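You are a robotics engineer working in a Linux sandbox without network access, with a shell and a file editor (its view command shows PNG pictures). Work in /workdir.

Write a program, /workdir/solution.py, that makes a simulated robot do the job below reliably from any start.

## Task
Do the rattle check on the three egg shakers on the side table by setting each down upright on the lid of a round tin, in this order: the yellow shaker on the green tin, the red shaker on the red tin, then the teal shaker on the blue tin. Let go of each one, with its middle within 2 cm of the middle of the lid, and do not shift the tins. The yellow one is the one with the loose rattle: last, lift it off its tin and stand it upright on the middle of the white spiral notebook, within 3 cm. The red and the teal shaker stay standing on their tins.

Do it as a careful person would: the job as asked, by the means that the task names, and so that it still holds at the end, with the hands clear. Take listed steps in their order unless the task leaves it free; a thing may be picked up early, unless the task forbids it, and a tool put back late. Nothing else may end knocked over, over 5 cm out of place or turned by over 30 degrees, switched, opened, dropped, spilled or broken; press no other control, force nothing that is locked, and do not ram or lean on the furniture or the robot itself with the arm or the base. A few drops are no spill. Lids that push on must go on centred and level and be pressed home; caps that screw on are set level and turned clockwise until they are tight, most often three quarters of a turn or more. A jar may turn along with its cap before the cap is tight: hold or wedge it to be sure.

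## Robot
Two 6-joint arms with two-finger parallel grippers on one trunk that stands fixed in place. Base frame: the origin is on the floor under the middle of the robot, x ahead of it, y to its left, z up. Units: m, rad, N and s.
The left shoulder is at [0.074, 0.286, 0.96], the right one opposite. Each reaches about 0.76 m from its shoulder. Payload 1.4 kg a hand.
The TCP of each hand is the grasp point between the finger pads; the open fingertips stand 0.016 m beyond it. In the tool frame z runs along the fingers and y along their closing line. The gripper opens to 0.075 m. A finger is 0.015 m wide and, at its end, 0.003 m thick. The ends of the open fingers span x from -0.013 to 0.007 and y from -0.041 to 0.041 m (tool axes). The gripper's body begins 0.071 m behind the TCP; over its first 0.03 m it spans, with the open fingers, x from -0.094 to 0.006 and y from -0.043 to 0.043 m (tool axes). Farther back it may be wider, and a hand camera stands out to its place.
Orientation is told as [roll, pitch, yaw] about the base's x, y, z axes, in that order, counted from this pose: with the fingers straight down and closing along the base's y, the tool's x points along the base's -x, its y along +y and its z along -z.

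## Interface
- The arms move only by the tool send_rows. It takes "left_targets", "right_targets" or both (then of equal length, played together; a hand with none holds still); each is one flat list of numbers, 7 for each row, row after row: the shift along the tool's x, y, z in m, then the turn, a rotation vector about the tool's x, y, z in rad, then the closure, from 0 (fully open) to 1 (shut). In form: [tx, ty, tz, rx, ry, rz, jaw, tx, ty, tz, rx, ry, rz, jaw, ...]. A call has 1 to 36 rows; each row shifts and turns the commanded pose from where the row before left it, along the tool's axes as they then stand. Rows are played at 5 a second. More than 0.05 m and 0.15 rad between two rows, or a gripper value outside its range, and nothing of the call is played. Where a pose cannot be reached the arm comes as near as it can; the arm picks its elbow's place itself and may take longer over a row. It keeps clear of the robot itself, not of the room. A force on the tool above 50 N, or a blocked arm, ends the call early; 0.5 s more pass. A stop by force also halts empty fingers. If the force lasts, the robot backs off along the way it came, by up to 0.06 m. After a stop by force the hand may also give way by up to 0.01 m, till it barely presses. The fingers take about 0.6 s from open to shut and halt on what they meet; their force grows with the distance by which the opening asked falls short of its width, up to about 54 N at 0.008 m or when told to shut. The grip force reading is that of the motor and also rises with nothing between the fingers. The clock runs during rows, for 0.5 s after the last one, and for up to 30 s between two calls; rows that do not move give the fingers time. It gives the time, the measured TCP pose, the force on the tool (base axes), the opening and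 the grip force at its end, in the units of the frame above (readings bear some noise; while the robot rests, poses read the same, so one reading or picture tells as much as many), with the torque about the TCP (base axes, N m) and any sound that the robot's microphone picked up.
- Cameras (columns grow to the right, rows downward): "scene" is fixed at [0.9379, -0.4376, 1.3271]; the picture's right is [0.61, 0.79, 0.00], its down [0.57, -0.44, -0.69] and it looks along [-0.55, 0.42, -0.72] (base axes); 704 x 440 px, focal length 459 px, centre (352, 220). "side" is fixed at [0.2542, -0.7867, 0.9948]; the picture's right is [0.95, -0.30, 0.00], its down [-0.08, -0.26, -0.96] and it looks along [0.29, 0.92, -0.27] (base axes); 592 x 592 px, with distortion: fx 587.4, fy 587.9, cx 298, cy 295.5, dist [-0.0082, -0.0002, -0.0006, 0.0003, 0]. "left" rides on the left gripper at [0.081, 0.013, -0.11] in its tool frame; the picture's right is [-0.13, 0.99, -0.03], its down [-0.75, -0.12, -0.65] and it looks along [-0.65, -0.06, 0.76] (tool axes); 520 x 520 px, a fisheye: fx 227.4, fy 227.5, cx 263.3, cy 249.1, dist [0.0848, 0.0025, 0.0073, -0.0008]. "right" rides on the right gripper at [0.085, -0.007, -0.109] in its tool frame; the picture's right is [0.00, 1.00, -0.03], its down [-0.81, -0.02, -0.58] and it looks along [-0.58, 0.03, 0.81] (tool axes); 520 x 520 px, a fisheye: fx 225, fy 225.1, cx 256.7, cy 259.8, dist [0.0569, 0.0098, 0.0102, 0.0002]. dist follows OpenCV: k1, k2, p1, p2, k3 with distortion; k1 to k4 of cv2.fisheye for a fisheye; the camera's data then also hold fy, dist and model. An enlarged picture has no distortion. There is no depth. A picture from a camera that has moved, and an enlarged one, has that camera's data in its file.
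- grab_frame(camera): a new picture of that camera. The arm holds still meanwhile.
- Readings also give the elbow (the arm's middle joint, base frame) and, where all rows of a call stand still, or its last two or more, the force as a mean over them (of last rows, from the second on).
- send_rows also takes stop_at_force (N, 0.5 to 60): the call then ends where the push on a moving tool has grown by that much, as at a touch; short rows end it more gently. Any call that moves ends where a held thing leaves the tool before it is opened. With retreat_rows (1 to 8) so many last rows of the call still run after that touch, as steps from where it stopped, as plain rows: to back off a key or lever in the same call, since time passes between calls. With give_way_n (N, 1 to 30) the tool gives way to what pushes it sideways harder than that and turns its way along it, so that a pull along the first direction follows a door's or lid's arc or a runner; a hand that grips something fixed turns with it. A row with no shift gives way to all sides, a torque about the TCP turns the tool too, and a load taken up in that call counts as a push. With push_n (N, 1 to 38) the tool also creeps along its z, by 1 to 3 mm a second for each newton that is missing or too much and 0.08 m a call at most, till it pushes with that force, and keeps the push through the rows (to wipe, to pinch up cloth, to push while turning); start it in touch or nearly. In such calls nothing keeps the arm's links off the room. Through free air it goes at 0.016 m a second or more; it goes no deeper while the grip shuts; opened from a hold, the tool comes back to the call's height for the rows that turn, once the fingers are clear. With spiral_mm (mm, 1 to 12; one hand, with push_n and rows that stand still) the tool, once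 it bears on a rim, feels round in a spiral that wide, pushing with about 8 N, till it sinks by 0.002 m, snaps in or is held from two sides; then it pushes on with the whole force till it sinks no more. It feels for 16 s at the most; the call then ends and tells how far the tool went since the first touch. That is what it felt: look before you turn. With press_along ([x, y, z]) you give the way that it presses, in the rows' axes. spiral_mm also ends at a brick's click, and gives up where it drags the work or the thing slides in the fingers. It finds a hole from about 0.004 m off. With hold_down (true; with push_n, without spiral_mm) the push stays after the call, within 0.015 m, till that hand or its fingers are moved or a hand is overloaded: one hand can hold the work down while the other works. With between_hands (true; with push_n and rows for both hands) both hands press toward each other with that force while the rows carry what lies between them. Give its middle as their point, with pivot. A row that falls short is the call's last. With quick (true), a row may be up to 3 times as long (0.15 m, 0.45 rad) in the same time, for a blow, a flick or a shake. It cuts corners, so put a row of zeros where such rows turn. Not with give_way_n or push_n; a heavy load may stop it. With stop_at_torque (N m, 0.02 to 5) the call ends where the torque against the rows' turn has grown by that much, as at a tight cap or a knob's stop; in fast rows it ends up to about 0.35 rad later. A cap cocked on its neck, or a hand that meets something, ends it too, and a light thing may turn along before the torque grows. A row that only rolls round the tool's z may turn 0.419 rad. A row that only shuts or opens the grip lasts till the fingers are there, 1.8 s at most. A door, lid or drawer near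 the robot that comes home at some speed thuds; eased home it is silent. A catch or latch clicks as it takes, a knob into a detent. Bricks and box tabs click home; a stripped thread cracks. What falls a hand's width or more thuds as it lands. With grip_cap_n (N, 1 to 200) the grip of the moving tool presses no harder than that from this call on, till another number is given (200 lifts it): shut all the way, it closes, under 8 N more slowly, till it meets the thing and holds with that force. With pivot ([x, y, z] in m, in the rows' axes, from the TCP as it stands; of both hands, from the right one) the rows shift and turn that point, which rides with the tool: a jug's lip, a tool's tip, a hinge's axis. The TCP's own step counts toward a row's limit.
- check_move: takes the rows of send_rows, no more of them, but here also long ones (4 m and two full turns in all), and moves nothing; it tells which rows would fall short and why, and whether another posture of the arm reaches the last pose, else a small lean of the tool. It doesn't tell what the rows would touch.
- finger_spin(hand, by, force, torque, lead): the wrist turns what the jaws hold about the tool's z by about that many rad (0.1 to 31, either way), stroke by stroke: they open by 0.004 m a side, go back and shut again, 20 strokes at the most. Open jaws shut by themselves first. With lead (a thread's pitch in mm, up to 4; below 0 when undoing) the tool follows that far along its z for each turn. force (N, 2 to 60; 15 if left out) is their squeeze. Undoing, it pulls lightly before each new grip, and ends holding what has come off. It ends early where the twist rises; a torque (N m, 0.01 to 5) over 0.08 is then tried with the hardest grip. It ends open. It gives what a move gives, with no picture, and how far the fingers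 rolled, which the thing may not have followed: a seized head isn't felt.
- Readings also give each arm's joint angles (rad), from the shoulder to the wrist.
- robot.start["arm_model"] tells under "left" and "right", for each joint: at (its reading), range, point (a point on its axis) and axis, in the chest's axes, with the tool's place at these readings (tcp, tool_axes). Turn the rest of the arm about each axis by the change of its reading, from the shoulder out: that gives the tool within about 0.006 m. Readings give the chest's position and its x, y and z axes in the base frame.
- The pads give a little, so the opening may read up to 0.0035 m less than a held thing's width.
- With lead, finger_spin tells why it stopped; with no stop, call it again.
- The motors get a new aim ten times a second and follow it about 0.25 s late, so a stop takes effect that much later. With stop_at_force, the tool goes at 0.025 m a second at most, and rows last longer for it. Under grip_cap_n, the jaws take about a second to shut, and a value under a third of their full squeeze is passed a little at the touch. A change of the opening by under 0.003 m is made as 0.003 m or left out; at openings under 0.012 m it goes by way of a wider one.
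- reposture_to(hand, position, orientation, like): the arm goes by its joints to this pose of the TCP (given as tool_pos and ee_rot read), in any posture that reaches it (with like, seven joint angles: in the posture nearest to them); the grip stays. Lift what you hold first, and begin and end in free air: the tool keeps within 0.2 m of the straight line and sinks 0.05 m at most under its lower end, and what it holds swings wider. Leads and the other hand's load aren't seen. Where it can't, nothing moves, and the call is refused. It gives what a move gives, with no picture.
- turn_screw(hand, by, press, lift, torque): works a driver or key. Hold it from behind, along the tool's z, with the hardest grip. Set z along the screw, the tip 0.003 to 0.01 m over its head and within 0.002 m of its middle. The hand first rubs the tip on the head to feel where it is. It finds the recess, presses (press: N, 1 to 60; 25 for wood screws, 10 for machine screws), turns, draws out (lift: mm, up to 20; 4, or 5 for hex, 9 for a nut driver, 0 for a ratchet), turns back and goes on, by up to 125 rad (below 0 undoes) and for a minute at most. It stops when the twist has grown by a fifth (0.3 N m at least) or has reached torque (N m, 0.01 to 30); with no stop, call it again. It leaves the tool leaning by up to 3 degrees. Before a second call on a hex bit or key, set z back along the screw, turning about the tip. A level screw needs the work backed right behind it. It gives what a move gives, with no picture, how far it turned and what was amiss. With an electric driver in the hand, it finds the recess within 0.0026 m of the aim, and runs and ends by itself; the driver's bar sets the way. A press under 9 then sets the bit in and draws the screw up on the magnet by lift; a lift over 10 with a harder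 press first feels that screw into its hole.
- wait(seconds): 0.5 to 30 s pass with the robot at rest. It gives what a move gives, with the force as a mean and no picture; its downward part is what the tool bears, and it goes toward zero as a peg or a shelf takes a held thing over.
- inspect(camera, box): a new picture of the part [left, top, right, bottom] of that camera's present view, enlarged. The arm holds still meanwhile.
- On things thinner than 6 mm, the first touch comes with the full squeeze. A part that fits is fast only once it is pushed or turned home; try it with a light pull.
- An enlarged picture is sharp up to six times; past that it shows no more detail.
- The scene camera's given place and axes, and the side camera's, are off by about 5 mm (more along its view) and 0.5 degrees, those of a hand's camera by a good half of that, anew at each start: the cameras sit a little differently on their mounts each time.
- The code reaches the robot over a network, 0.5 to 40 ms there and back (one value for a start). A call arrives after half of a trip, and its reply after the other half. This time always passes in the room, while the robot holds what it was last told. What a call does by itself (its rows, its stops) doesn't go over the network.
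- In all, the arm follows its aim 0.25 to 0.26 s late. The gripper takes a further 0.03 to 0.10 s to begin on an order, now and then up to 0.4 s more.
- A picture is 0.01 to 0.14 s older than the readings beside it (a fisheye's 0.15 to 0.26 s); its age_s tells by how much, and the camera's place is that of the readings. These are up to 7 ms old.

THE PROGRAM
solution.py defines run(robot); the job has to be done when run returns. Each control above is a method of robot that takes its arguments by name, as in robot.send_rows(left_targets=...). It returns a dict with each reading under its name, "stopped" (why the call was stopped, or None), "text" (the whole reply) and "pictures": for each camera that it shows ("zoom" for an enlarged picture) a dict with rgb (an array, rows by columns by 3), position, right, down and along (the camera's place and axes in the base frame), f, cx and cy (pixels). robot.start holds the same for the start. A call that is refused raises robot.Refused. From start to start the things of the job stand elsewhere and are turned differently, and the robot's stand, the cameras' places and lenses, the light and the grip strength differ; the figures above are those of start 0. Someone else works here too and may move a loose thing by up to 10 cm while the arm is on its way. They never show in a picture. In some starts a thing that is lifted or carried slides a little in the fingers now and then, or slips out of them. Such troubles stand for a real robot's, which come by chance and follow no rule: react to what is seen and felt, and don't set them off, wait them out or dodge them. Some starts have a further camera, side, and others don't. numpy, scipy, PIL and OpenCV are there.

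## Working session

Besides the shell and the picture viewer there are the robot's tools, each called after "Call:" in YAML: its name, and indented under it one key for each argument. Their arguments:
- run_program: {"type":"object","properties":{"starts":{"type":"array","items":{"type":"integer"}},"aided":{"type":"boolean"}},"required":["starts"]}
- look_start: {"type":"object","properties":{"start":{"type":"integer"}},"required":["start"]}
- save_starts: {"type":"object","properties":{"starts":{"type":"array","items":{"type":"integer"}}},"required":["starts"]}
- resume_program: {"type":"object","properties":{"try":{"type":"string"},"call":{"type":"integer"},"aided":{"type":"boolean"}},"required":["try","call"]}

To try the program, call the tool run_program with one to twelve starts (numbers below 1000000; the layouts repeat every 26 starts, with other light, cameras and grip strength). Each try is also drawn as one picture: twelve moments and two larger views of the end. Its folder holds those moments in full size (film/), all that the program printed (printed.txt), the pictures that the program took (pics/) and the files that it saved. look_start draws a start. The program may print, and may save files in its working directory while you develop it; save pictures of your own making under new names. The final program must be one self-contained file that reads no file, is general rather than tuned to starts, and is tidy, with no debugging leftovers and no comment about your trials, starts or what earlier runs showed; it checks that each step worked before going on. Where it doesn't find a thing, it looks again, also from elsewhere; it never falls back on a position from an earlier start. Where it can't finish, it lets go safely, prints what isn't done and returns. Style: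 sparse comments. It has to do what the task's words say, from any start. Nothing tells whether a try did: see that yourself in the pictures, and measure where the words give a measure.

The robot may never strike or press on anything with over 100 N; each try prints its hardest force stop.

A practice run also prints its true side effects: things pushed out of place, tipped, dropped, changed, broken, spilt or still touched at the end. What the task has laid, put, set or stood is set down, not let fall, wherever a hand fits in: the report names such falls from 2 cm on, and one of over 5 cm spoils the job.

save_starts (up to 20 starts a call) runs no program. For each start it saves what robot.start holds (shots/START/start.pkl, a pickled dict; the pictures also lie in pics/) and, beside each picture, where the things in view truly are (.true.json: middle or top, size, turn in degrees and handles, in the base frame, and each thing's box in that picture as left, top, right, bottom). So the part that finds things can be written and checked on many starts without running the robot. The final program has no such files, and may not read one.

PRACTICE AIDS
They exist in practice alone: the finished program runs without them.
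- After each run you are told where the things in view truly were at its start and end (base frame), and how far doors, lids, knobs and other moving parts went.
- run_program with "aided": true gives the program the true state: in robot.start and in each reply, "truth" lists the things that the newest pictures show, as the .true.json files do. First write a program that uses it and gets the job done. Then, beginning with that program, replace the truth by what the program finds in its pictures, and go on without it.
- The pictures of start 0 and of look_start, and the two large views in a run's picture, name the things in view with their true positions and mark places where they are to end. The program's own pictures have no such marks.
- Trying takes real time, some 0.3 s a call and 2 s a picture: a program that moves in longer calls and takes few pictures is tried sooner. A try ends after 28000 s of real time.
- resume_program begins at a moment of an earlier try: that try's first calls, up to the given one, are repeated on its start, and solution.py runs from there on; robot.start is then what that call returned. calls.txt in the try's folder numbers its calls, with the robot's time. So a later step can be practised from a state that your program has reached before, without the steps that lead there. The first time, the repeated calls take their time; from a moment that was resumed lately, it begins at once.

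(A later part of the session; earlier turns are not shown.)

```bash
cd /workdir && cat tmp/dbg.py && cat tmp/build.sh && wc -l src/*.py && cat tmp/chk.py
```

```text
import pickle,time
np.set_printoptions(precision=4,suppress=True,linewidth=250)
NOTES=[];REC={}
def note(*a): NOTES.append(' '.join(map(str,a)))
class Recorder:
    def __init__(s,robot):
        s.robot=robot;s.start=dict(robot.start);s.Refused=robot.Refused;s.calls=[];REC['r']=s;s.truth=robot.start.get('truth');s.time=0;s.t0=time.process_time()
        if NOSIDE and int(abs(s.start['pictures']['scene']['position'][0])*1e4+.5)%2: s.start['pictures']={k:v for k,v in s.start['pictures'].items() if k!='side'};note('no side camera')
    def __getattr__(s,name):
        def call(**kw):
            r=s.tamper(name,kw) or getattr(s.robot,name)(**kw);s.calls.append((name,kw,r));s.time=r.get('time',s.time)
            if r.get('pictures'): s.truth=r.get('truth')
            for k in r:
                if 'sound' in k or 'heard' in k: note('   !! sound',k,r[k])
            return r
        return call
    def tamper(s,name,kw):
        key=[k for k in kw if k.endswith('_targets')]
        if not DROP or not key or len(kw)>1: return
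        rows=np.reshape(kw[key[0]],(-1,7))
        if rows[0,6]<1 or np.linalg.norm(rows[:,:3],axis=1).sum()<0.09: return
        rng=REC.setdefault('rng',np.random.default_rng(DROP+int(abs(s.start['pictures']['scene']['position'][1])*1e4)))
        REC.setdefault('due',rng.integers(4));REC['due']-=1
        if REC['due']!=-1: return
        n=rng.integers(3,len(rows)-1);rows=rows[:n+1].copy();rows[-1,6]=0.15
        s.robot.send_rows(**{key[0]:[float(x) for x in rows.ravel()]})
        r=dict(s.robot.send_rows(**{key[0]:[0,0,0,0,0,0,1]*4}));r['stopped']='test drop';return r
    def close(s):
        note('END time',s.time,'calls',len(s.calls),'cpu %.0f'%(time.process_time()-s.t0))
        open('notes.txt','w').write('\n'.join(NOTES)+'\n');pickle.dump((s.start,s.calls),open('rec.pkl','wb'))
def report(job,tag,egg=None):
    w=job.world;r=REC['r'];o=f'  [{len(r.calls)} t{r.time}] {tag} '+','.join(n[0]+n.split()[-1][0]+('' if n==BOOK or w.seen[n].clear else '?') for n in w.seen)
    h=job.hand
    if h: o+=f' z{(h.pose[0][2]-w.table)*1000:.0f} off {((h.pose[0]-h.read[0])*1000).round(0)}'
    T=[t for t in r.truth or [] if 'size' in t]
    tins=[t for t in T if t['name'].endswith(' tin')];eggs=[t for t in T if t['name']=='egg shaker']
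    if tins: o+=f" dh{(w.table-tins[0]['foot_top_z'][0])*1000:.1f} sc {w.egg_scale:.3f} {w.tin_scale:.3f}"
    if eggs and h:
        t=min(eggs,key=lambda t:np.linalg.norm(t['centre']-(w.place(egg) if egg else h.pose[0])));o+=f" | egg {t['centre']} tilt {t['tilt']}"
        if egg: o+=f" est tilt {np.degrees(np.arccos(w.axis[egg][2])):.0f} on {w.rests_on[egg]} err {((w.place(egg)-t['centre'])*1000).round(1)}"
        if tins: o+=f" up {(t['centre'][2]-t['size'][2]/2-tins[0]['foot_top_z'][0])*1000:.1f}"
        if w.held: o+=f" est-true {((h.pose[0]+h.pose[1]@job.grip.middle-t['centre'])*1000).round(1)} esttilt {np.degrees(np.arccos(min(1,(h.pose[1]@job.grip.axis)[2]))):.0f}"
    note(o)
NOSIDE=True
DROP=1
#!/bin/bash
# build.sh [final]
cd /workdir
if [ "$1" = final ]; then cat src/[a-f]_*.py | grep -v '#dbg' > solution.py; else cat src/[a-f]_*.py tmp/dbg.py > solution.py; fi
python3 -c "import ast;ast.parse(open('/workdir/solution.py').read())" && wc -l solution.py
   99 src/a_kin.py
  460 src/b_vision.py
  293 src/c_world.py
  138 src/d_hand.py
  251 src/e_plan.py
  334 src/f_job.py
 1575 total
"""Summary of aided runs from the recorded truth."""
import sys,glob,re,pickle,numpy as np,collections
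for d in sorted(sum([glob.glob('/workdir/runs/'+a+'*') for a in sys.argv[1:]],[]),key=lambda d:(d[:17],int(d.split('start')[1]))):
    t=open(d+'/notes.txt').read()
    held=[l for l in t.split('\n') if 'est-true' in l]
    tilt=[int(re.search(r' tilt (\d+)',l)[1]) for l in held]
    sb=collections.Counter(l[:70] for l in t.split('\n') if 'SETBACK' in l or '!!' in l)
    print(d[14:],re.search(r'END.*',t)[0][4:],'done',t.count('DONE'),'maxtilt',max(tilt or [0]),dict(sb))
```

```bash
cd /workdir && cat src/a_kin.py src/b_vision.py
```

```text
from collections import namedtuple
from contextlib import suppress
from copy import copy
from itertools import product

import cv2
import numpy as np
from scipy.linalg import block_diag
from scipy.spatial import ConvexHull, cKDTree
from scipy.spatial.transform import Rotation

UP = np.array([0.0, 0.0, 1.0])
FINGERS_DOWN = np.diag([-1.0, 1.0, -1.0])


def unit(v):
    return v / np.linalg.norm(v, axis=-1, keepdims=True)


def distance(a, b):
    """Distance seen from above."""
    return np.linalg.norm(a[..., :2] - b[..., :2], axis=-1)


def turn(rotvec):
    return Rotation.from_rotvec(rotvec).as_matrix()


def rotvec(matrix):
    return Rotation.from_matrix(matrix).as_rotvec()


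def turned(axes, vectors):
    return (axes @ vectors[..., None])[..., 0]


def attitude(heading, tilt, roll=0.0):
    """Tool axes with the fingers leaning by tilt from straight down toward heading."""
    angles = np.stack(np.broadcast_arrays(heading, -np.asarray(tilt), roll), -1)
    return Rotation.from_euler("ZYZ", angles).as_matrix() @ FINGERS_DOWN


def tool_pose(reading, side):
    axes = Rotation.from_euler("xyz", reading[side + "_ee_rot"]).as_matrix() @ FINGERS_DOWN
    return np.array(reading[side + "_tool_pos"], float), axes


class Kinematics:
    """Closed-form, elbow-up postures of one arm, for many tool poses at once."""

    def __init__(self, start, side):
        model = start["arm_model"][side]
        chest = np.array(start["chest position"])
        point, axis = np.array(model["point"]) + chest, np.array(model["axis"])
        tcp, axes = np.array(model["tcp"]) + chest, np.array(model["tool_axes"])
        wrist = point[6] + axis[6] * ((point[5] - point[6]) @ axis[6])
        self.wrist = axes.T @ (wrist - tcp)
        self.base = np.r_[point[0, :2], point[1, 2]]
        self.offset = np.linalg.norm(point[1] - self.base)
        self.upper = np.linalg.norm(point[3] - point[1])
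        self.fore = np.linalg.norm(point[4] - point[3])
        self.neck = np.linalg.norm(wrist - point[4])
        used = [0, 1, 3, 4, 5, 6]
        self.limits = np.array(model["range"])[used]
        outward = np.cross(axes[:, 2], axis[4])
        self.sign = np.sign([axis[0, 2], 1, 1, 1, axis[5] @ outward, axis[6] @ axes[:, 2]])
        self.zero = np.zeros(6)
        self.zero = np.array(model["at"])[used] - self.solve(tcp[None], axes[None])["joints"][0]

    def solve(self, tcp, axes):
        wrist = tcp + axes @ self.wrist
        out = unit((wrist - self.base) * [1, 1, 0])
        across = np.cross(UP, out)
        fingers = axes[:, :, 2]
        sideways = np.sum(fingers * across, 1)
        neck = unit(fingers - sideways[:, None] * across)
        knuckle = wrist - self.neck * neck
        shoulder = self.base + self.offset * out
        ahead, above = np.sum((knuckle - shoulder) * out, 1), (knuckle - shoulder)[:, 2]
        span = np.hypot(ahead, above)
        a, b = self.upper, self.fore
        bend = np.arccos(np.clip((span**2 - a * a - b * b) / (2 * a * b), -1, 1))
        rise = np.arctan2(above, ahead) + np.arctan2(b * np.sin(bend), a + b * np.cos(bend))
        dip = np.arctan2(-neck[:, 2], np.sum(neck * out, 1))
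        outward = np.cross(neck, across)
        roll = np.arctan2(np.sum(outward * axes[:, :, 1], 1), -np.sum(outward * axes[:, :, 0], 1))
        joints = self.zero + self.sign * np.stack(
            [np.arctan2(out[:, 1], out[:, 0]), -rise, bend, rise - bend + dip,
             np.arcsin(np.clip(sideways, -1, 1)), roll], 1)
        elbow = shoulder + a * (np.cos(rise)[:, None] * out + np.sin(rise)[:, None] * UP)
        spins = np.stack([0 * out + UP, across, across, across, outward, fingers], 1)
        pivots = np.stack([0 * out + self.base, shoulder, elbow, knuckle, wrist, wrist], 1)
        return {
            "joints": joints,
            "spare_reach": a + b - span,
            "spare_angle": np.minimum(joints - self.limits[:, 0], self.limits[:, 1] - joints).min(1),
            "jacobian": np.concatenate([np.cross(spins, tcp[:, None] - pivots), spins], 2),
            "elbow": elbow, "knuckle": knuckle, "wrist": wrist, "outward": outward,
        }


# Shapes at scale 1, as (radius, height) rings about a shaker's middle and a lid's top.
EGG_RADIUS, EGG_HEIGHT = 0.022, 0.056
TIN_RADIUS, TIN_HEIGHT = 0.030, 0.022
BOOK_SIZE = np.array([0.163, 0.228, 0.012])
EGG_RINGS = [(0.0111, -0.028), (0.019, -0.02), (0.022, -0.0061), (0.0192, 0.0114), (0.0111, 0.0237), (0.0005, 0.028)]
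LID_RINGS = [(0.0295, -0.009), (0.0295, -0.001), (0.0287, 0.0)]
PRINTED_RING = 0.0244
HUES = {"red": (-25, 14), "yellow": (33, 68), "green": (80, 155), "teal": (158, 205), "blue": (203, 260)}
EGGS = ["yellow shaker", "red shaker", "teal shaker"]
TINS = ["green tin", "red tin", "blue tin"]
BOOK, TABLE = "notebook", "table"
SIDES, FIXED_CAMERAS = ("left", "right"), ("scene", "side")
NEAREST = 0.06

Sighting = namedtuple("Sighting", "trust view ray angle")


def frame_about(axis, hint):
    """Rows: a first direction square to hint, a second one toward hint, and axis."""
    first = np.cross(hint, axis)
    if np.linalg.norm(first) < 1e-4:
        first = np.cross(np.eye(3)[np.argmin(np.abs(axis))], axis)
    first = unit(first)
    return np.stack([first, np.cross(axis, first), axis], -2)


def ring_points(rings, axis, count=32):
    angle = np.linspace(0, 2 * np.pi, count, endpoint=False)
    points = [np.c_[r * np.cos(angle), r * np.sin(angle), np.full(count, z)] for r, z in rings]
    return np.concatenate(points) @ frame_about(axis, axis)


def egg_extent(cosine):
    """How far a shaker reaches from its middle in a direction that has this cosine to its axis."""
    sine = np.sqrt(np.maximum(1 - cosine**2, 0))
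    return np.max([r * sine + z * cosine for r, z in EGG_RINGS], 0)


def hue_sat_val(rgb):
    flat = np.ascontiguousarray(rgb, np.float32).reshape(-1, 1, 3)
    hue, sat, val = np.moveaxis(cv2.cvtColor(flat, cv2.COLOR_RGB2HSV).reshape(rgb.shape), -1, 0)
    return (hue + 60) % 360 - 60, sat, val


def colour_match(rgb, colour, wood_hue):
    """0 to 1 for each pixel. Red and yellow are told from the wood by the wood's own hue."""
    hue, sat, val = hue_sat_val(rgb)
    low, high = HUES[colour]
    if colour == "red":
        low, high, soft, least = -45, wood_hue - 9, 5, 0.50
    elif colour == "yellow":
        low, high, soft, least = wood_hue + 8, 74, 5, 0.52
    else:
        low, high, soft, least = low - 10, high + 5, 12, 0.24
    inside = np.clip(0.5 + np.minimum(hue - low, high - hue) / soft, 0, 1)
    return inside * np.clip(0.5 + (sat - least) / 0.12, 0, 1) * np.clip((sat * val - 5) / 6, 0, 1)


class View:
    """One picture with its lens. Points are in the camera's own axes."""

    def __init__(self, picture, source=None):
        self.source = source
        self.tool = self.mount = self.jacobian = None
        self.rgb = cv2.GaussianBlur(np.asarray(picture["rgb"], np.float32), (0, 0), 0.7)
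        self.size = np.array(self.rgb.shape[1::-1])
        self.position = np.array(picture["position"], float)
        axes = np.array([picture["right"], picture["down"], picture["along"]], float).T
        self.axes = Rotation.from_matrix(axes).as_matrix()
        self.f = np.array([picture["f"], picture.get("fy", picture["f"])], float)
        self.centre = np.array([picture["cx"], picture["cy"]]) - 0.5
        self.fisheye = picture.get("model") == "fisheye"
        self.dist = np.r_[picture.get("dist", []), np.zeros(5)][:5]

    def bend(self, angle):
        return angle * np.polyval(np.r_[self.dist[3::-1], 1], angle**2)

    def pixels(self, points):
        flat, depth = points[..., :2], points[..., 2:]
        if self.fisheye:
            off = np.linalg.norm(flat, axis=-1, keepdims=True) + 1e-12
            return flat / off * self.bend(np.arctan2(off, depth)) * self.f + self.centre
        flat = flat / np.maximum(depth, 1e-3)
        return flat * self.stretch(flat) * self.f + self.centre

    def stretch(self, flat):
        square = np.minimum(np.sum(flat**2, -1, keepdims=True), 1.5)
        return np.polyval([self.dist[4], self.dist[1], self.dist[0], 1], square)

    def rays(self, pixels):
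        seen = (np.asarray(pixels, float) - self.centre) / self.f
        if self.fisheye:
            off = np.linalg.norm(seen, axis=-1, keepdims=True) + 1e-12
            table = np.linspace(0, 1.7, 200)
            angle = np.interp(off, self.bend(table), table)
            return np.concatenate([seen / off * np.sin(angle), np.cos(angle)], -1)
        flat = seen
        for _ in range(4):
            flat = seen / self.stretch(flat)
        return unit(np.concatenate([flat, np.ones_like(flat[..., :1])], -1))

    def shows(self, points, border=2):
        pixels = self.pixels(points)
        inside = np.all((pixels > border) & (pixels < self.size - 1 - border), -1)
        return inside & (unit(points)[..., 2] > 0.42)

    def sample(self, points):
        pixels = np.clip(self.pixels(points), -10, 5000).astype(np.float32)
        grid = pixels.reshape(len(pixels), -1, 2)
        return cv2.remap(self.rgb, grid, None, cv2.INTER_LINEAR).reshape(points.shape)


def wood_hue_in(rgb, fallback=23.0):
    hue, sat, val = hue_sat_val(rgb)
    wood = (hue > 10) & (hue < 37) & (sat > 0.55) & (val > 25)
    if wood.mean() < 0.02:
        return fallback
    order = np.argsort(hue[wood])
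    weight = np.cumsum(((sat * val)[wood] ** 2)[order])
    return float(hue[wood][order][np.searchsorted(weight, weight[-1] / 2)])


def blob_seeds(view, name):
    """Rough places, at scale 1, of the blobs that have the thing's colour."""
    radius = EGG_RADIUS if name in EGGS else TIN_RADIUS
    colour = name.split()[0]
    smooth = cv2.GaussianBlur(view.rgb, (0, 0), 1.0)
    wood_hue = wood_hue_in(smooth[::3, ::3])
    seeds = []
    for shift in {"red": (-3, 1), "yellow": (2, 7)}.get(colour, (0,)):
        mask = (colour_match(smooth, colour, wood_hue + shift) > 0.6).astype(np.uint8)
        mask = cv2.morphologyEx(mask, cv2.MORPH_CLOSE, np.ones((3, 3) if name in EGGS else (5, 5)))
        mask = cv2.morphologyEx(mask, cv2.MORPH_OPEN, np.ones((3, 3)))
        blobs = cv2.findContours(mask, cv2.RETR_EXTERNAL, cv2.CHAIN_APPROX_NONE)[0]
        for blob in sorted(blobs, key=cv2.contourArea, reverse=True)[:12]:
            area = cv2.contourArea(blob)
            if area < 50 or area < 0.6 * cv2.contourArea(cv2.convexHull(blob)):
                continue
            rim = view.rays(cv2.convexHull(blob)[:, 0])
            frame = frame_about(unit(rim.mean(0)), UP)
            flat = rim @ frame.T
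            middle, size = cv2.minEnclosingCircle((1000 * flat[:, :2] / flat[:, 2:]).astype(np.float32))
            size *= 0.00085 if name in EGGS else 0.00103
            found = [(unit(np.r_[middle, 1000] @ frame), size)]
            if name in EGGS:
                x, y, w, h = cv2.boundingRect(blob)
                filled = cv2.drawContours(np.zeros((h + 2, w + 2), np.uint8), [blob], 0, 1, -1, offset=(1 - x, 1 - y))
                _, width, _, (u, v) = cv2.minMaxLoc(cv2.distanceTransform(filled, cv2.DIST_L2, 5))
                here, beside = view.rays([[x + u - 1, y + v - 1], [x + u - 1 + width, y + v - 1]])
                found.append((here, 1.03 * np.linalg.norm(here - beside)))
            for ray, size in found:
                seed = ray * radius / size
                if NEAREST < radius / size < 2.6 and not any(alike(seed, s, 0.3 * radius, 0.12) for s in seeds):
                    seeds.append(seed)
    return seeds


def alike(a, b, across, deeper):
    far_a, far_b = np.linalg.norm(a), np.linalg.norm(b)
    return np.linalg.norm(a / far_a - b / far_b) * far_a < across and abs(np.log(far_a / far_b)) < deeper


def outward_normals(loop):
    normals = unit(np.roll(loop, -1, 0) - np.roll(loop, 1, 0) + 1e-12)[:, ::-1] * [1, -1]
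    return normals * np.sign(np.sum(normals * loop))


def strongest(response, offsets, scope):
    """Offset and height of each row's peak; a peak out of scope has no height."""
    peak = np.argmax(response * np.exp(-0.5 * (offsets / (1.5 * scope)) ** 2), 1)
    return offsets[peak], response[np.arange(len(peak)), peak] * (np.abs(offsets[peak]) < scope)


def robust_fit(design, miss, trust, grain):
    """Least squares that shun outliers. Gives the solution, the normal matrix and how well each edge fits."""
    change = np.zeros(3)
    for width in (2.0, 1.2, 0.8, 0.6, 0.6):
        error = (miss - design @ change) / grain
        weighted = design.T * trust / (1 + (error / width) ** 2) ** 2
        normal = weighted @ design + 0.05 * np.eye(3)
        change = np.linalg.solve(normal, weighted @ miss)
    return change, normal, trust * np.exp(-0.5 * (error / 0.9) ** 2)


class Outline:
    """A thing's outline in a view: fitted to the colours first, then to the edges."""

    COUNT = 56

    def __init__(self, view, name, place, up, axis=None):
        self.view, self.name, self.colour = view, name, name.split()[0]
        self.place, self.up, self.axis = np.array(place, float), up, up if axis is None else axis
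        self.radius = EGG_RADIUS if name in EGGS else TIN_RADIUS
        self.body = ring_points(EGG_RINGS if name in EGGS else LID_RINGS, self.axis)
        self.ring = self.support = self.purity = self.match = 0.0
        self.right_colour = False
        self.trace()
        around = view.sample(self.lift(self.points[:, None] * np.linspace(1.5, 3, 6)[:, None]))
        self.wood_hue = wood_hue_in(around, None) or wood_hue_in(view.rgb[::6, ::6])
        if self.colour == "red":  # its shadow is reddish too
            own_hue = np.median(hue_sat_val(view.sample(self.lift(0.4 * self.points)))[0])
            self.wood_hue = np.clip(own_hue + 17, self.wood_hue - 8, self.wood_hue)
        self.close_up = view.fisheye and self.far < 0.225
        self.elevation = -up @ self.frame[2]
        if self.close_up:
            self.search(0.025, 16)
        if self.close_up or (self.search(0.0625) > 0.2 and self.search(0.0225) > 0.25):
            for _ in range(3):
                self.fit_edges()
            self.judge_inside()

    def trace(self):
        self.far = np.linalg.norm(self.place)
        self.frame = frame_about(self.place / self.far, self.axis)
        flat = self.flatten(self.body)
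        hull = flat[cv2.convexHull((flat * 1000).astype(np.float32), returnPoints=False)[:, 0]]
        hull = np.r_[hull, hull[:1]]
        length = np.r_[0, np.cumsum(np.linalg.norm(np.diff(hull, axis=0), axis=1))]
        at = np.linspace(0, length[-1], self.COUNT, endpoint=False)
        self.points = np.c_[np.interp(at, length, hull[:, 0]), np.interp(at, length, hull[:, 1])]
        self.normals = outward_normals(self.points)
        self.design = np.c_[self.normals, np.sum(self.normals * self.points, 1) / self.radius]
        ends = self.view.pixels(self.lift(np.array([[0, 0], [0.001, 0], [0, 0.001]])))
        self.pixel = 0.001 / max(np.linalg.norm(ends[1:] - ends[0], axis=1).mean(), 1e-3)

    def flatten(self, body):
        points = (self.place + body) @ self.frame.T
        return points[:, :2] / np.maximum(points[:, 2:], 0.01) * self.far

    def lift(self, flat):
        return self.place + flat @ self.frame[:2]

    def across(self, offsets):
        points = self.lift(self.points[:, None] + offsets[:, None] * self.normals[:, None])
        return self.view.sample(points), self.view.shows(points)

    def shift(self, change):
        self.place = self.lift(change[:2]) / (1 + change[2] / self.radius)
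        self.trace()

    def sharpness(self, offsets):
        """Near the hand a shaker lies in shadow, and its rim shows by sharpness more than by colour."""
        along = self.normals[:, None, ::-1] * [1, -1] * self.pixel
        flat = self.points[:, None] + offsets[:, None] * self.normals[:, None]
        steps = [flat + out * self.pixel * self.normals[:, None] for out in (-3.8, -1.8, -1, 1, 1.8, 3.8)]
        rgb = np.mean([[self.view.sample(self.lift(at + k * along)) for k in (-1.7, 0, 1.7)] for at in steps], 1)
        before, here, after = np.sqrt(rgb[1::2] + 10) - np.sqrt(rgb[::2] + 10)
        peak = np.linalg.norm(here, axis=2) + 1e-6
        return peak - np.clip(np.maximum(np.sum(before * here, 2), np.sum(after * here, 2)) / peak, 0, peak)

    def search(self, fineness, reach=8):
        step = fineness * self.radius
        band = int(np.clip(round(max(0.14 * self.radius, 2 * self.pixel) / step), 2, 14))
        span = int(1.5 * reach) + 8
        rgb, seen = self.across(np.arange(-span - band, span + band + 1) * step)
        own = colour_match(rgb, self.colour, self.wood_hue)
        if self.close_up:
            own += 0.5 * (1 - own) * np.clip((36 - rgb.max(2)) / 16, 0, 1)
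        if self.name in TINS and self.elevation < 0.4:
            own[self.normals[:, 1] > 0.6] = 0  # seen so flat, a lid mirrors the room
        total = np.cumsum(own, 1) / band
        drop = 2 * total[:, band:-band] - total[:, :-2 * band] - total[:, 2 * band:]
        proof = drop = np.maximum(drop, -0.2) * seen[:, 2 * band:]
        moves = np.mgrid[-reach:reach + 1, -reach:reach + 1, -5:6].reshape(3, -1).T
        if self.close_up:
            sharp = self.sharpness((np.arange(-span, span + 1) + 0.5) * step)
            proof = cv2.dilate(drop, np.ones((1, 5)), anchor=(4, 0)) - 2 / (1 + (sharp / 0.22) ** 1.5)
        index = np.clip(np.floor(moves @ self.design.T).astype(int) + span, 0, 2 * span)
        score = proof[np.arange(self.COUNT), index].mean(1) - self.close_up * 0.008 * moves[:, 2] ** 2
        if self.close_up and self.name in TINS:
            design, ridge = self.printed_ring((np.arange(-span - 2, span + 3) + 0.5) * step, 2)
            score += 1.5 * np.clip(ridge / 0.08, 0, 1)[np.arange(self.COUNT), np.floor(moves @ design.T).astype(int) + span].mean(1)
        best = np.argmax(score)
        self.shift(moves[best] * step)
        self.match = drop[np.arange(self.COUNT), index[best]].mean()
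        return self.match

    def rim_edges(self, offsets, scope):
        if self.close_up:
            miss, strength = strongest(self.sharpness(offsets), offsets, scope)
            return self.design, miss, np.clip(strength / 0.16 - 0.6, 0, 1)
        rgb, seen = self.across(offsets)
        inner = self.across(-scope * np.array([0.8, 1.2, 1.7, 2.1]))[0]
        own = colour_match(inner, self.colour, self.wood_hue).max(1)
        contrast = rgb[:, -4:].mean(1) - rgb[:, 2:6].mean(1) + 1e-6
        if self.name in TINS:
            paint = np.percentile(inner.reshape(-1, 3), 35, axis=0)
            white = unit(1.6 * paint.max() * np.array([1, 0.93, 0.82]) - paint + 1e-6)
            contrast -= np.outer(contrast @ white, white) * (0.85 if self.radius < 25 * self.pixel else 0)
        slope = np.sum((rgb[:, 4:] - rgb[:, :-4]) * unit(contrast)[:, None], 2)
        miss, strength = strongest(slope, offsets[2:-2], scope)
        return self.design, miss, np.clip(strength / 4 - 0.3, 0, 1) * (own > 0.4) * seen.all(1)

    def printed_ring(self, offsets, flank):
        """How much paler than its flanks each offset from the lid's printed ring is."""
        flat = self.flatten(ring_points([(PRINTED_RING, 0)], self.axis, self.COUNT))
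        normals = outward_normals(flat)
        points = self.lift(flat[:, None] + offsets[:, None] * normals[:, None])
        rgb = self.view.sample(points)
        pale = rgb.min(-1) / (np.median(rgb.max(-1)) + 5)
        ridge = pale[:, flank:-flank] - np.maximum(pale[:, 2 * flank:], pale[:, :-2 * flank])
        shown = self.view.shows(points).all(1, keepdims=True) & (self.elevation * self.radius > 3 * self.pixel)
        return np.c_[normals, np.sum(normals * flat, 1) / self.radius], ridge * shown

    def ring_edges(self, offsets, scope):
        design, ridge = self.printed_ring(offsets, 5)
        miss, strength = strongest(ridge, offsets[5:-5], scope)
        return design, miss, np.clip(strength / 0.03 - 0.4, 0, 1)

    def edges(self):
        grain = max(self.pixel, 0.02 * self.radius)
        scope = max(2.2 * grain, 0.09 * self.radius)
        offsets = np.arange(-scope - 1.5 * grain, scope + 1.6 * grain, grain / 3)
        parts = [self.rim_edges(offsets, scope)]
        if self.name in TINS:
            parts.append(self.ring_edges(offsets, scope))
        return (*map(np.concatenate, zip(*parts)), grain)

    def fit_edges(self, strictness=1):
        design, miss, trust, grain = self.edges()
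        change, normal, fits = robust_fit(design, miss, trust, grain / strictness)
        self.support, self.ring = fits[:self.COUNT].mean(), fits[self.COUNT:].sum() / self.COUNT
        spread = np.linalg.inv(normal) * (1.2 * grain) ** 2
        self.spread = spread + np.diag([0.0004, 0.0004, 0.007 * self.radius + 0.25 * self.pixel]) ** 2
        self.shift(change)

    def along(self, axis):
        """A shaker's outline fitted anew, turned about its bulk to lie along axis."""
        other = copy(self)
        other.axis, other.body = axis, ring_points(EGG_RINGS, axis)
        other.place = self.place + 0.0015 * (axis - self.axis)
        other.trace()
        for strictness in (1, 1, 1.4):
            other.fit_edges(strictness)
        return other

    def axis_fits(self, axes):
        rough = max(map(self.along, axes[::5]), key=lambda o: o.support)
        return np.array([rough.along(axis).support for axis in axes])

    def judge_inside(self):
        middle = self.points.mean(0)
        points = self.lift(middle + (self.points - middle)[:, None] * np.sqrt(np.linspace(0.02, 0.75, 14))[:, None])
        rgb = self.view.sample(points)
        self.purity = colour_match(rgb, self.colour, self.wood_hue).mean()
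        hue, sat, _ = hue_sat_val(rgb)
        low, high = HUES[self.colour]
        vivid = np.percentile(sat, 70) > {"red": 0.6, "yellow": 0.62, "teal": 0.42}.get(self.colour, 0.28)
        self.right_colour = vivid and low < np.median(hue[sat >= np.median(sat)]) < high
        if self.name == "red shaker":
            lid = Outline(self.view, "red tin", self.place * TIN_RADIUS / EGG_RADIUS, self.up)
            self.ring = lid.ring if alike(lid.place, self.place, 0.014, 0.6) else 0.0

    @property
    def merit(self):
        return self.support + self.match + (self.ring if self.name in TINS else 0)

    @property
    def clear(self):
        """Good enough to say by itself that the thing is there."""
        if self.name in TINS:
            return self.right_colour and self.support > 0.5 and self.match > 0.5 and self.ring > 0.5
        good = self.merit > 1.15 if self.close_up else self.merit > 1.32 and self.support > 0.66
        return good and self.likely and self.right_colour and self.match > 0.55 and self.purity > 0.75

    @property
    def likely(self):
        """Good enough where the thing is expected anyway."""
        if self.name in TINS and self.close_up:
            return self.elevation > 0.15 and self.support + self.match / 2 + self.ring / 4 > 0.62 and self.purity > 0.25
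        if self.name in TINS:
            return self.elevation > 0.35 and self.support > 0.35 and self.match > 0.38 and self.purity > 0.4
        if self.close_up:
            return self.ring < 0.5 and self.support + self.match / 2 > 0.58
        return self.ring < 0.5 and self.right_colour and self.support > 0.5 and self.match > 0.42 and self.purity > 0.75


FINGER_EDGE = np.array([[-0.035, 0.0387, -0.021], [-0.008, 0.0381, 0.017], [0.0073, 0.0394, 0.017],
                        [0.006, 0.046, -0.0115], [0.006, 0.0573, -0.039]])


def seat_camera(view, place, axes):
    """The hand camera's place in the tool, corrected so that the open fingers' edges fit."""
    points, ahead = [], []
    for edge in (FINGER_EDGE, FINGER_EDGE * [1, -1, 1]):
        for a, b, count in zip(edge, edge[1:], (9, 4, 8, 9)):
            points.append(a + np.outer((np.arange(count) + 0.5) / count, b - a))
            ahead.append(points[-1] + 0.001 * unit(b - a))
    points, ahead = np.concatenate(points), np.concatenate(ahead)
    normals = unit(view.pixels((ahead - place) @ axes) - view.pixels((points - place) @ axes))[:, ::-1] * [1, -1]
    shade = np.log(view.rgb + 15)
    for step in (0.0015, 0.0003):
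        places = place + step * np.mgrid[-6:7, -6:7, -6:7].reshape(3, -1).T
        pixels = view.pixels((points - places[:, None]) @ axes)
        one, other = (cv2.remap(shade, (pixels + n).astype(np.float32), None, cv2.INTER_LINEAR)
                      for n in (normals, -normals))
        place = places[np.argmax(np.sqrt(np.linalg.norm(one - other, axis=2) + 0.02).mean(1))]
    return place


class TopView:
    """A picture redrawn from above on a level plane."""

    def __init__(self, view, camera, middle, half, cell):
        self.eye, axes = camera
        self.cell, self.corner, self.height = cell, middle[:2] - half, middle[2]
        steps = np.arange(-half, half, cell)
        self.xy = middle[:2] + np.stack(np.meshgrid(steps, steps), -1)
        points = (np.dstack([self.xy, np.full(self.xy.shape[:2], middle[2])]) - self.eye) @ axes
        self.rgb, self.seen = view.sample(points), view.shows(points)

    def at(self, layer, xy):
        column, row = np.moveaxis(np.clip(np.rint((xy - self.corner) / self.cell), 0, len(layer) - 1).astype(int), -1, 0)
        return layer[row, column]

    def wood(self):
        hue, sat, val = hue_sat_val(cv2.GaussianBlur(self.rgb, (0, 0), 1))
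        return self.seen & (np.abs(hue - wood_hue_in(self.rgb)) < 9) & (sat > 0.56) & (val > 14)


def fit_book(top, size, reach):
    """Score, middle and turn of the written page within reach of the top view's middle."""
    plain = cv2.medianBlur(top.rgb.astype(np.uint8), 7).astype(np.float32)
    _, sat, val = hue_sat_val(plain)
    paper = np.clip((0.52 - sat) / 0.1, 0, 1) * np.clip((val - 30) / 20, 0, 1) * top.seen
    grey = top.rgb.mean(2)
    ink = (grey < 0.8 * cv2.morphologyEx(grey, cv2.MORPH_CLOSE, np.ones((7, 7)))) * cv2.erode(paper, np.ones((3, 3)))
    shade, wood = np.log(plain + 10), top.wood()
    window = (int(0.7 * size[0] / top.cell),) * 2
    inside = np.clip(cv2.blur(ink, window) / 0.08, 0, 1) * cv2.blur(paper - 3.0 * wood, window)

    along = np.linspace(-0.85, 0.85, 9)
    normals = np.repeat([[1.0, 0], [0, 1], [-1, 0], [0, -1]], len(along), 0)
    border = (normals + normals[:, ::-1] * np.tile(along, 4)[:, None]) * size[:2] / 2

    def best(middles, angles, band):
        results = []
        for angle in angles:
            spin = turn([0, 0, angle])[:2, :2]
            edge, out = middles[:, None] + border @ spin.T, normals @ spin.T
            flank = np.maximum(np.sum((top.eye[:2] - edge) * out, 2), 0) * size[2] / (top.eye[2] - top.height)
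            inner, deeper, outer = edge - band * out, edge - (band + 0.012) * out, edge + (band + flank[..., None]) * out
            step = np.linalg.norm(top.at(shade, inner) - top.at(shade, outer), axis=2)
            step -= np.linalg.norm(top.at(shade, inner) - top.at(shade, deeper), axis=2)
            proof = np.clip(step / 0.5, 0, 1) * top.at(paper, inner) - top.at(wood, inner)
            proof = np.where(top.at(top.seen, outer) & top.at(top.seen, deeper), proof, 0.25).mean(1)
            score = proof * np.clip(top.at(wood, outer).mean(1) / 0.12, 0.3, 1)
            near_best = score > score.max() - 0.004
            results.append((score.max(), middles[near_best & (distance(middles, middles[np.argmax(score)]) < 0.012)].mean(0), angle))
        return max(results, key=lambda result: result[0])

    hopeful = (inside > 0.35) & (distance(top.xy, top.xy.mean((0, 1))) < reach)
    middles = top.xy[::3, ::3][hopeful[::3, ::3]]
    if not len(middles):
        return 0.0, None, None
    _, middle, angle = best(middles, np.radians(np.arange(0, 180, 4)), 0.008)
    fine = middle + 0.002 * np.mgrid[-5:6, -5:6].reshape(2, -1).T
    return best(fine, angle + np.radians(np.arange(-4, 5)), 0.005)
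```

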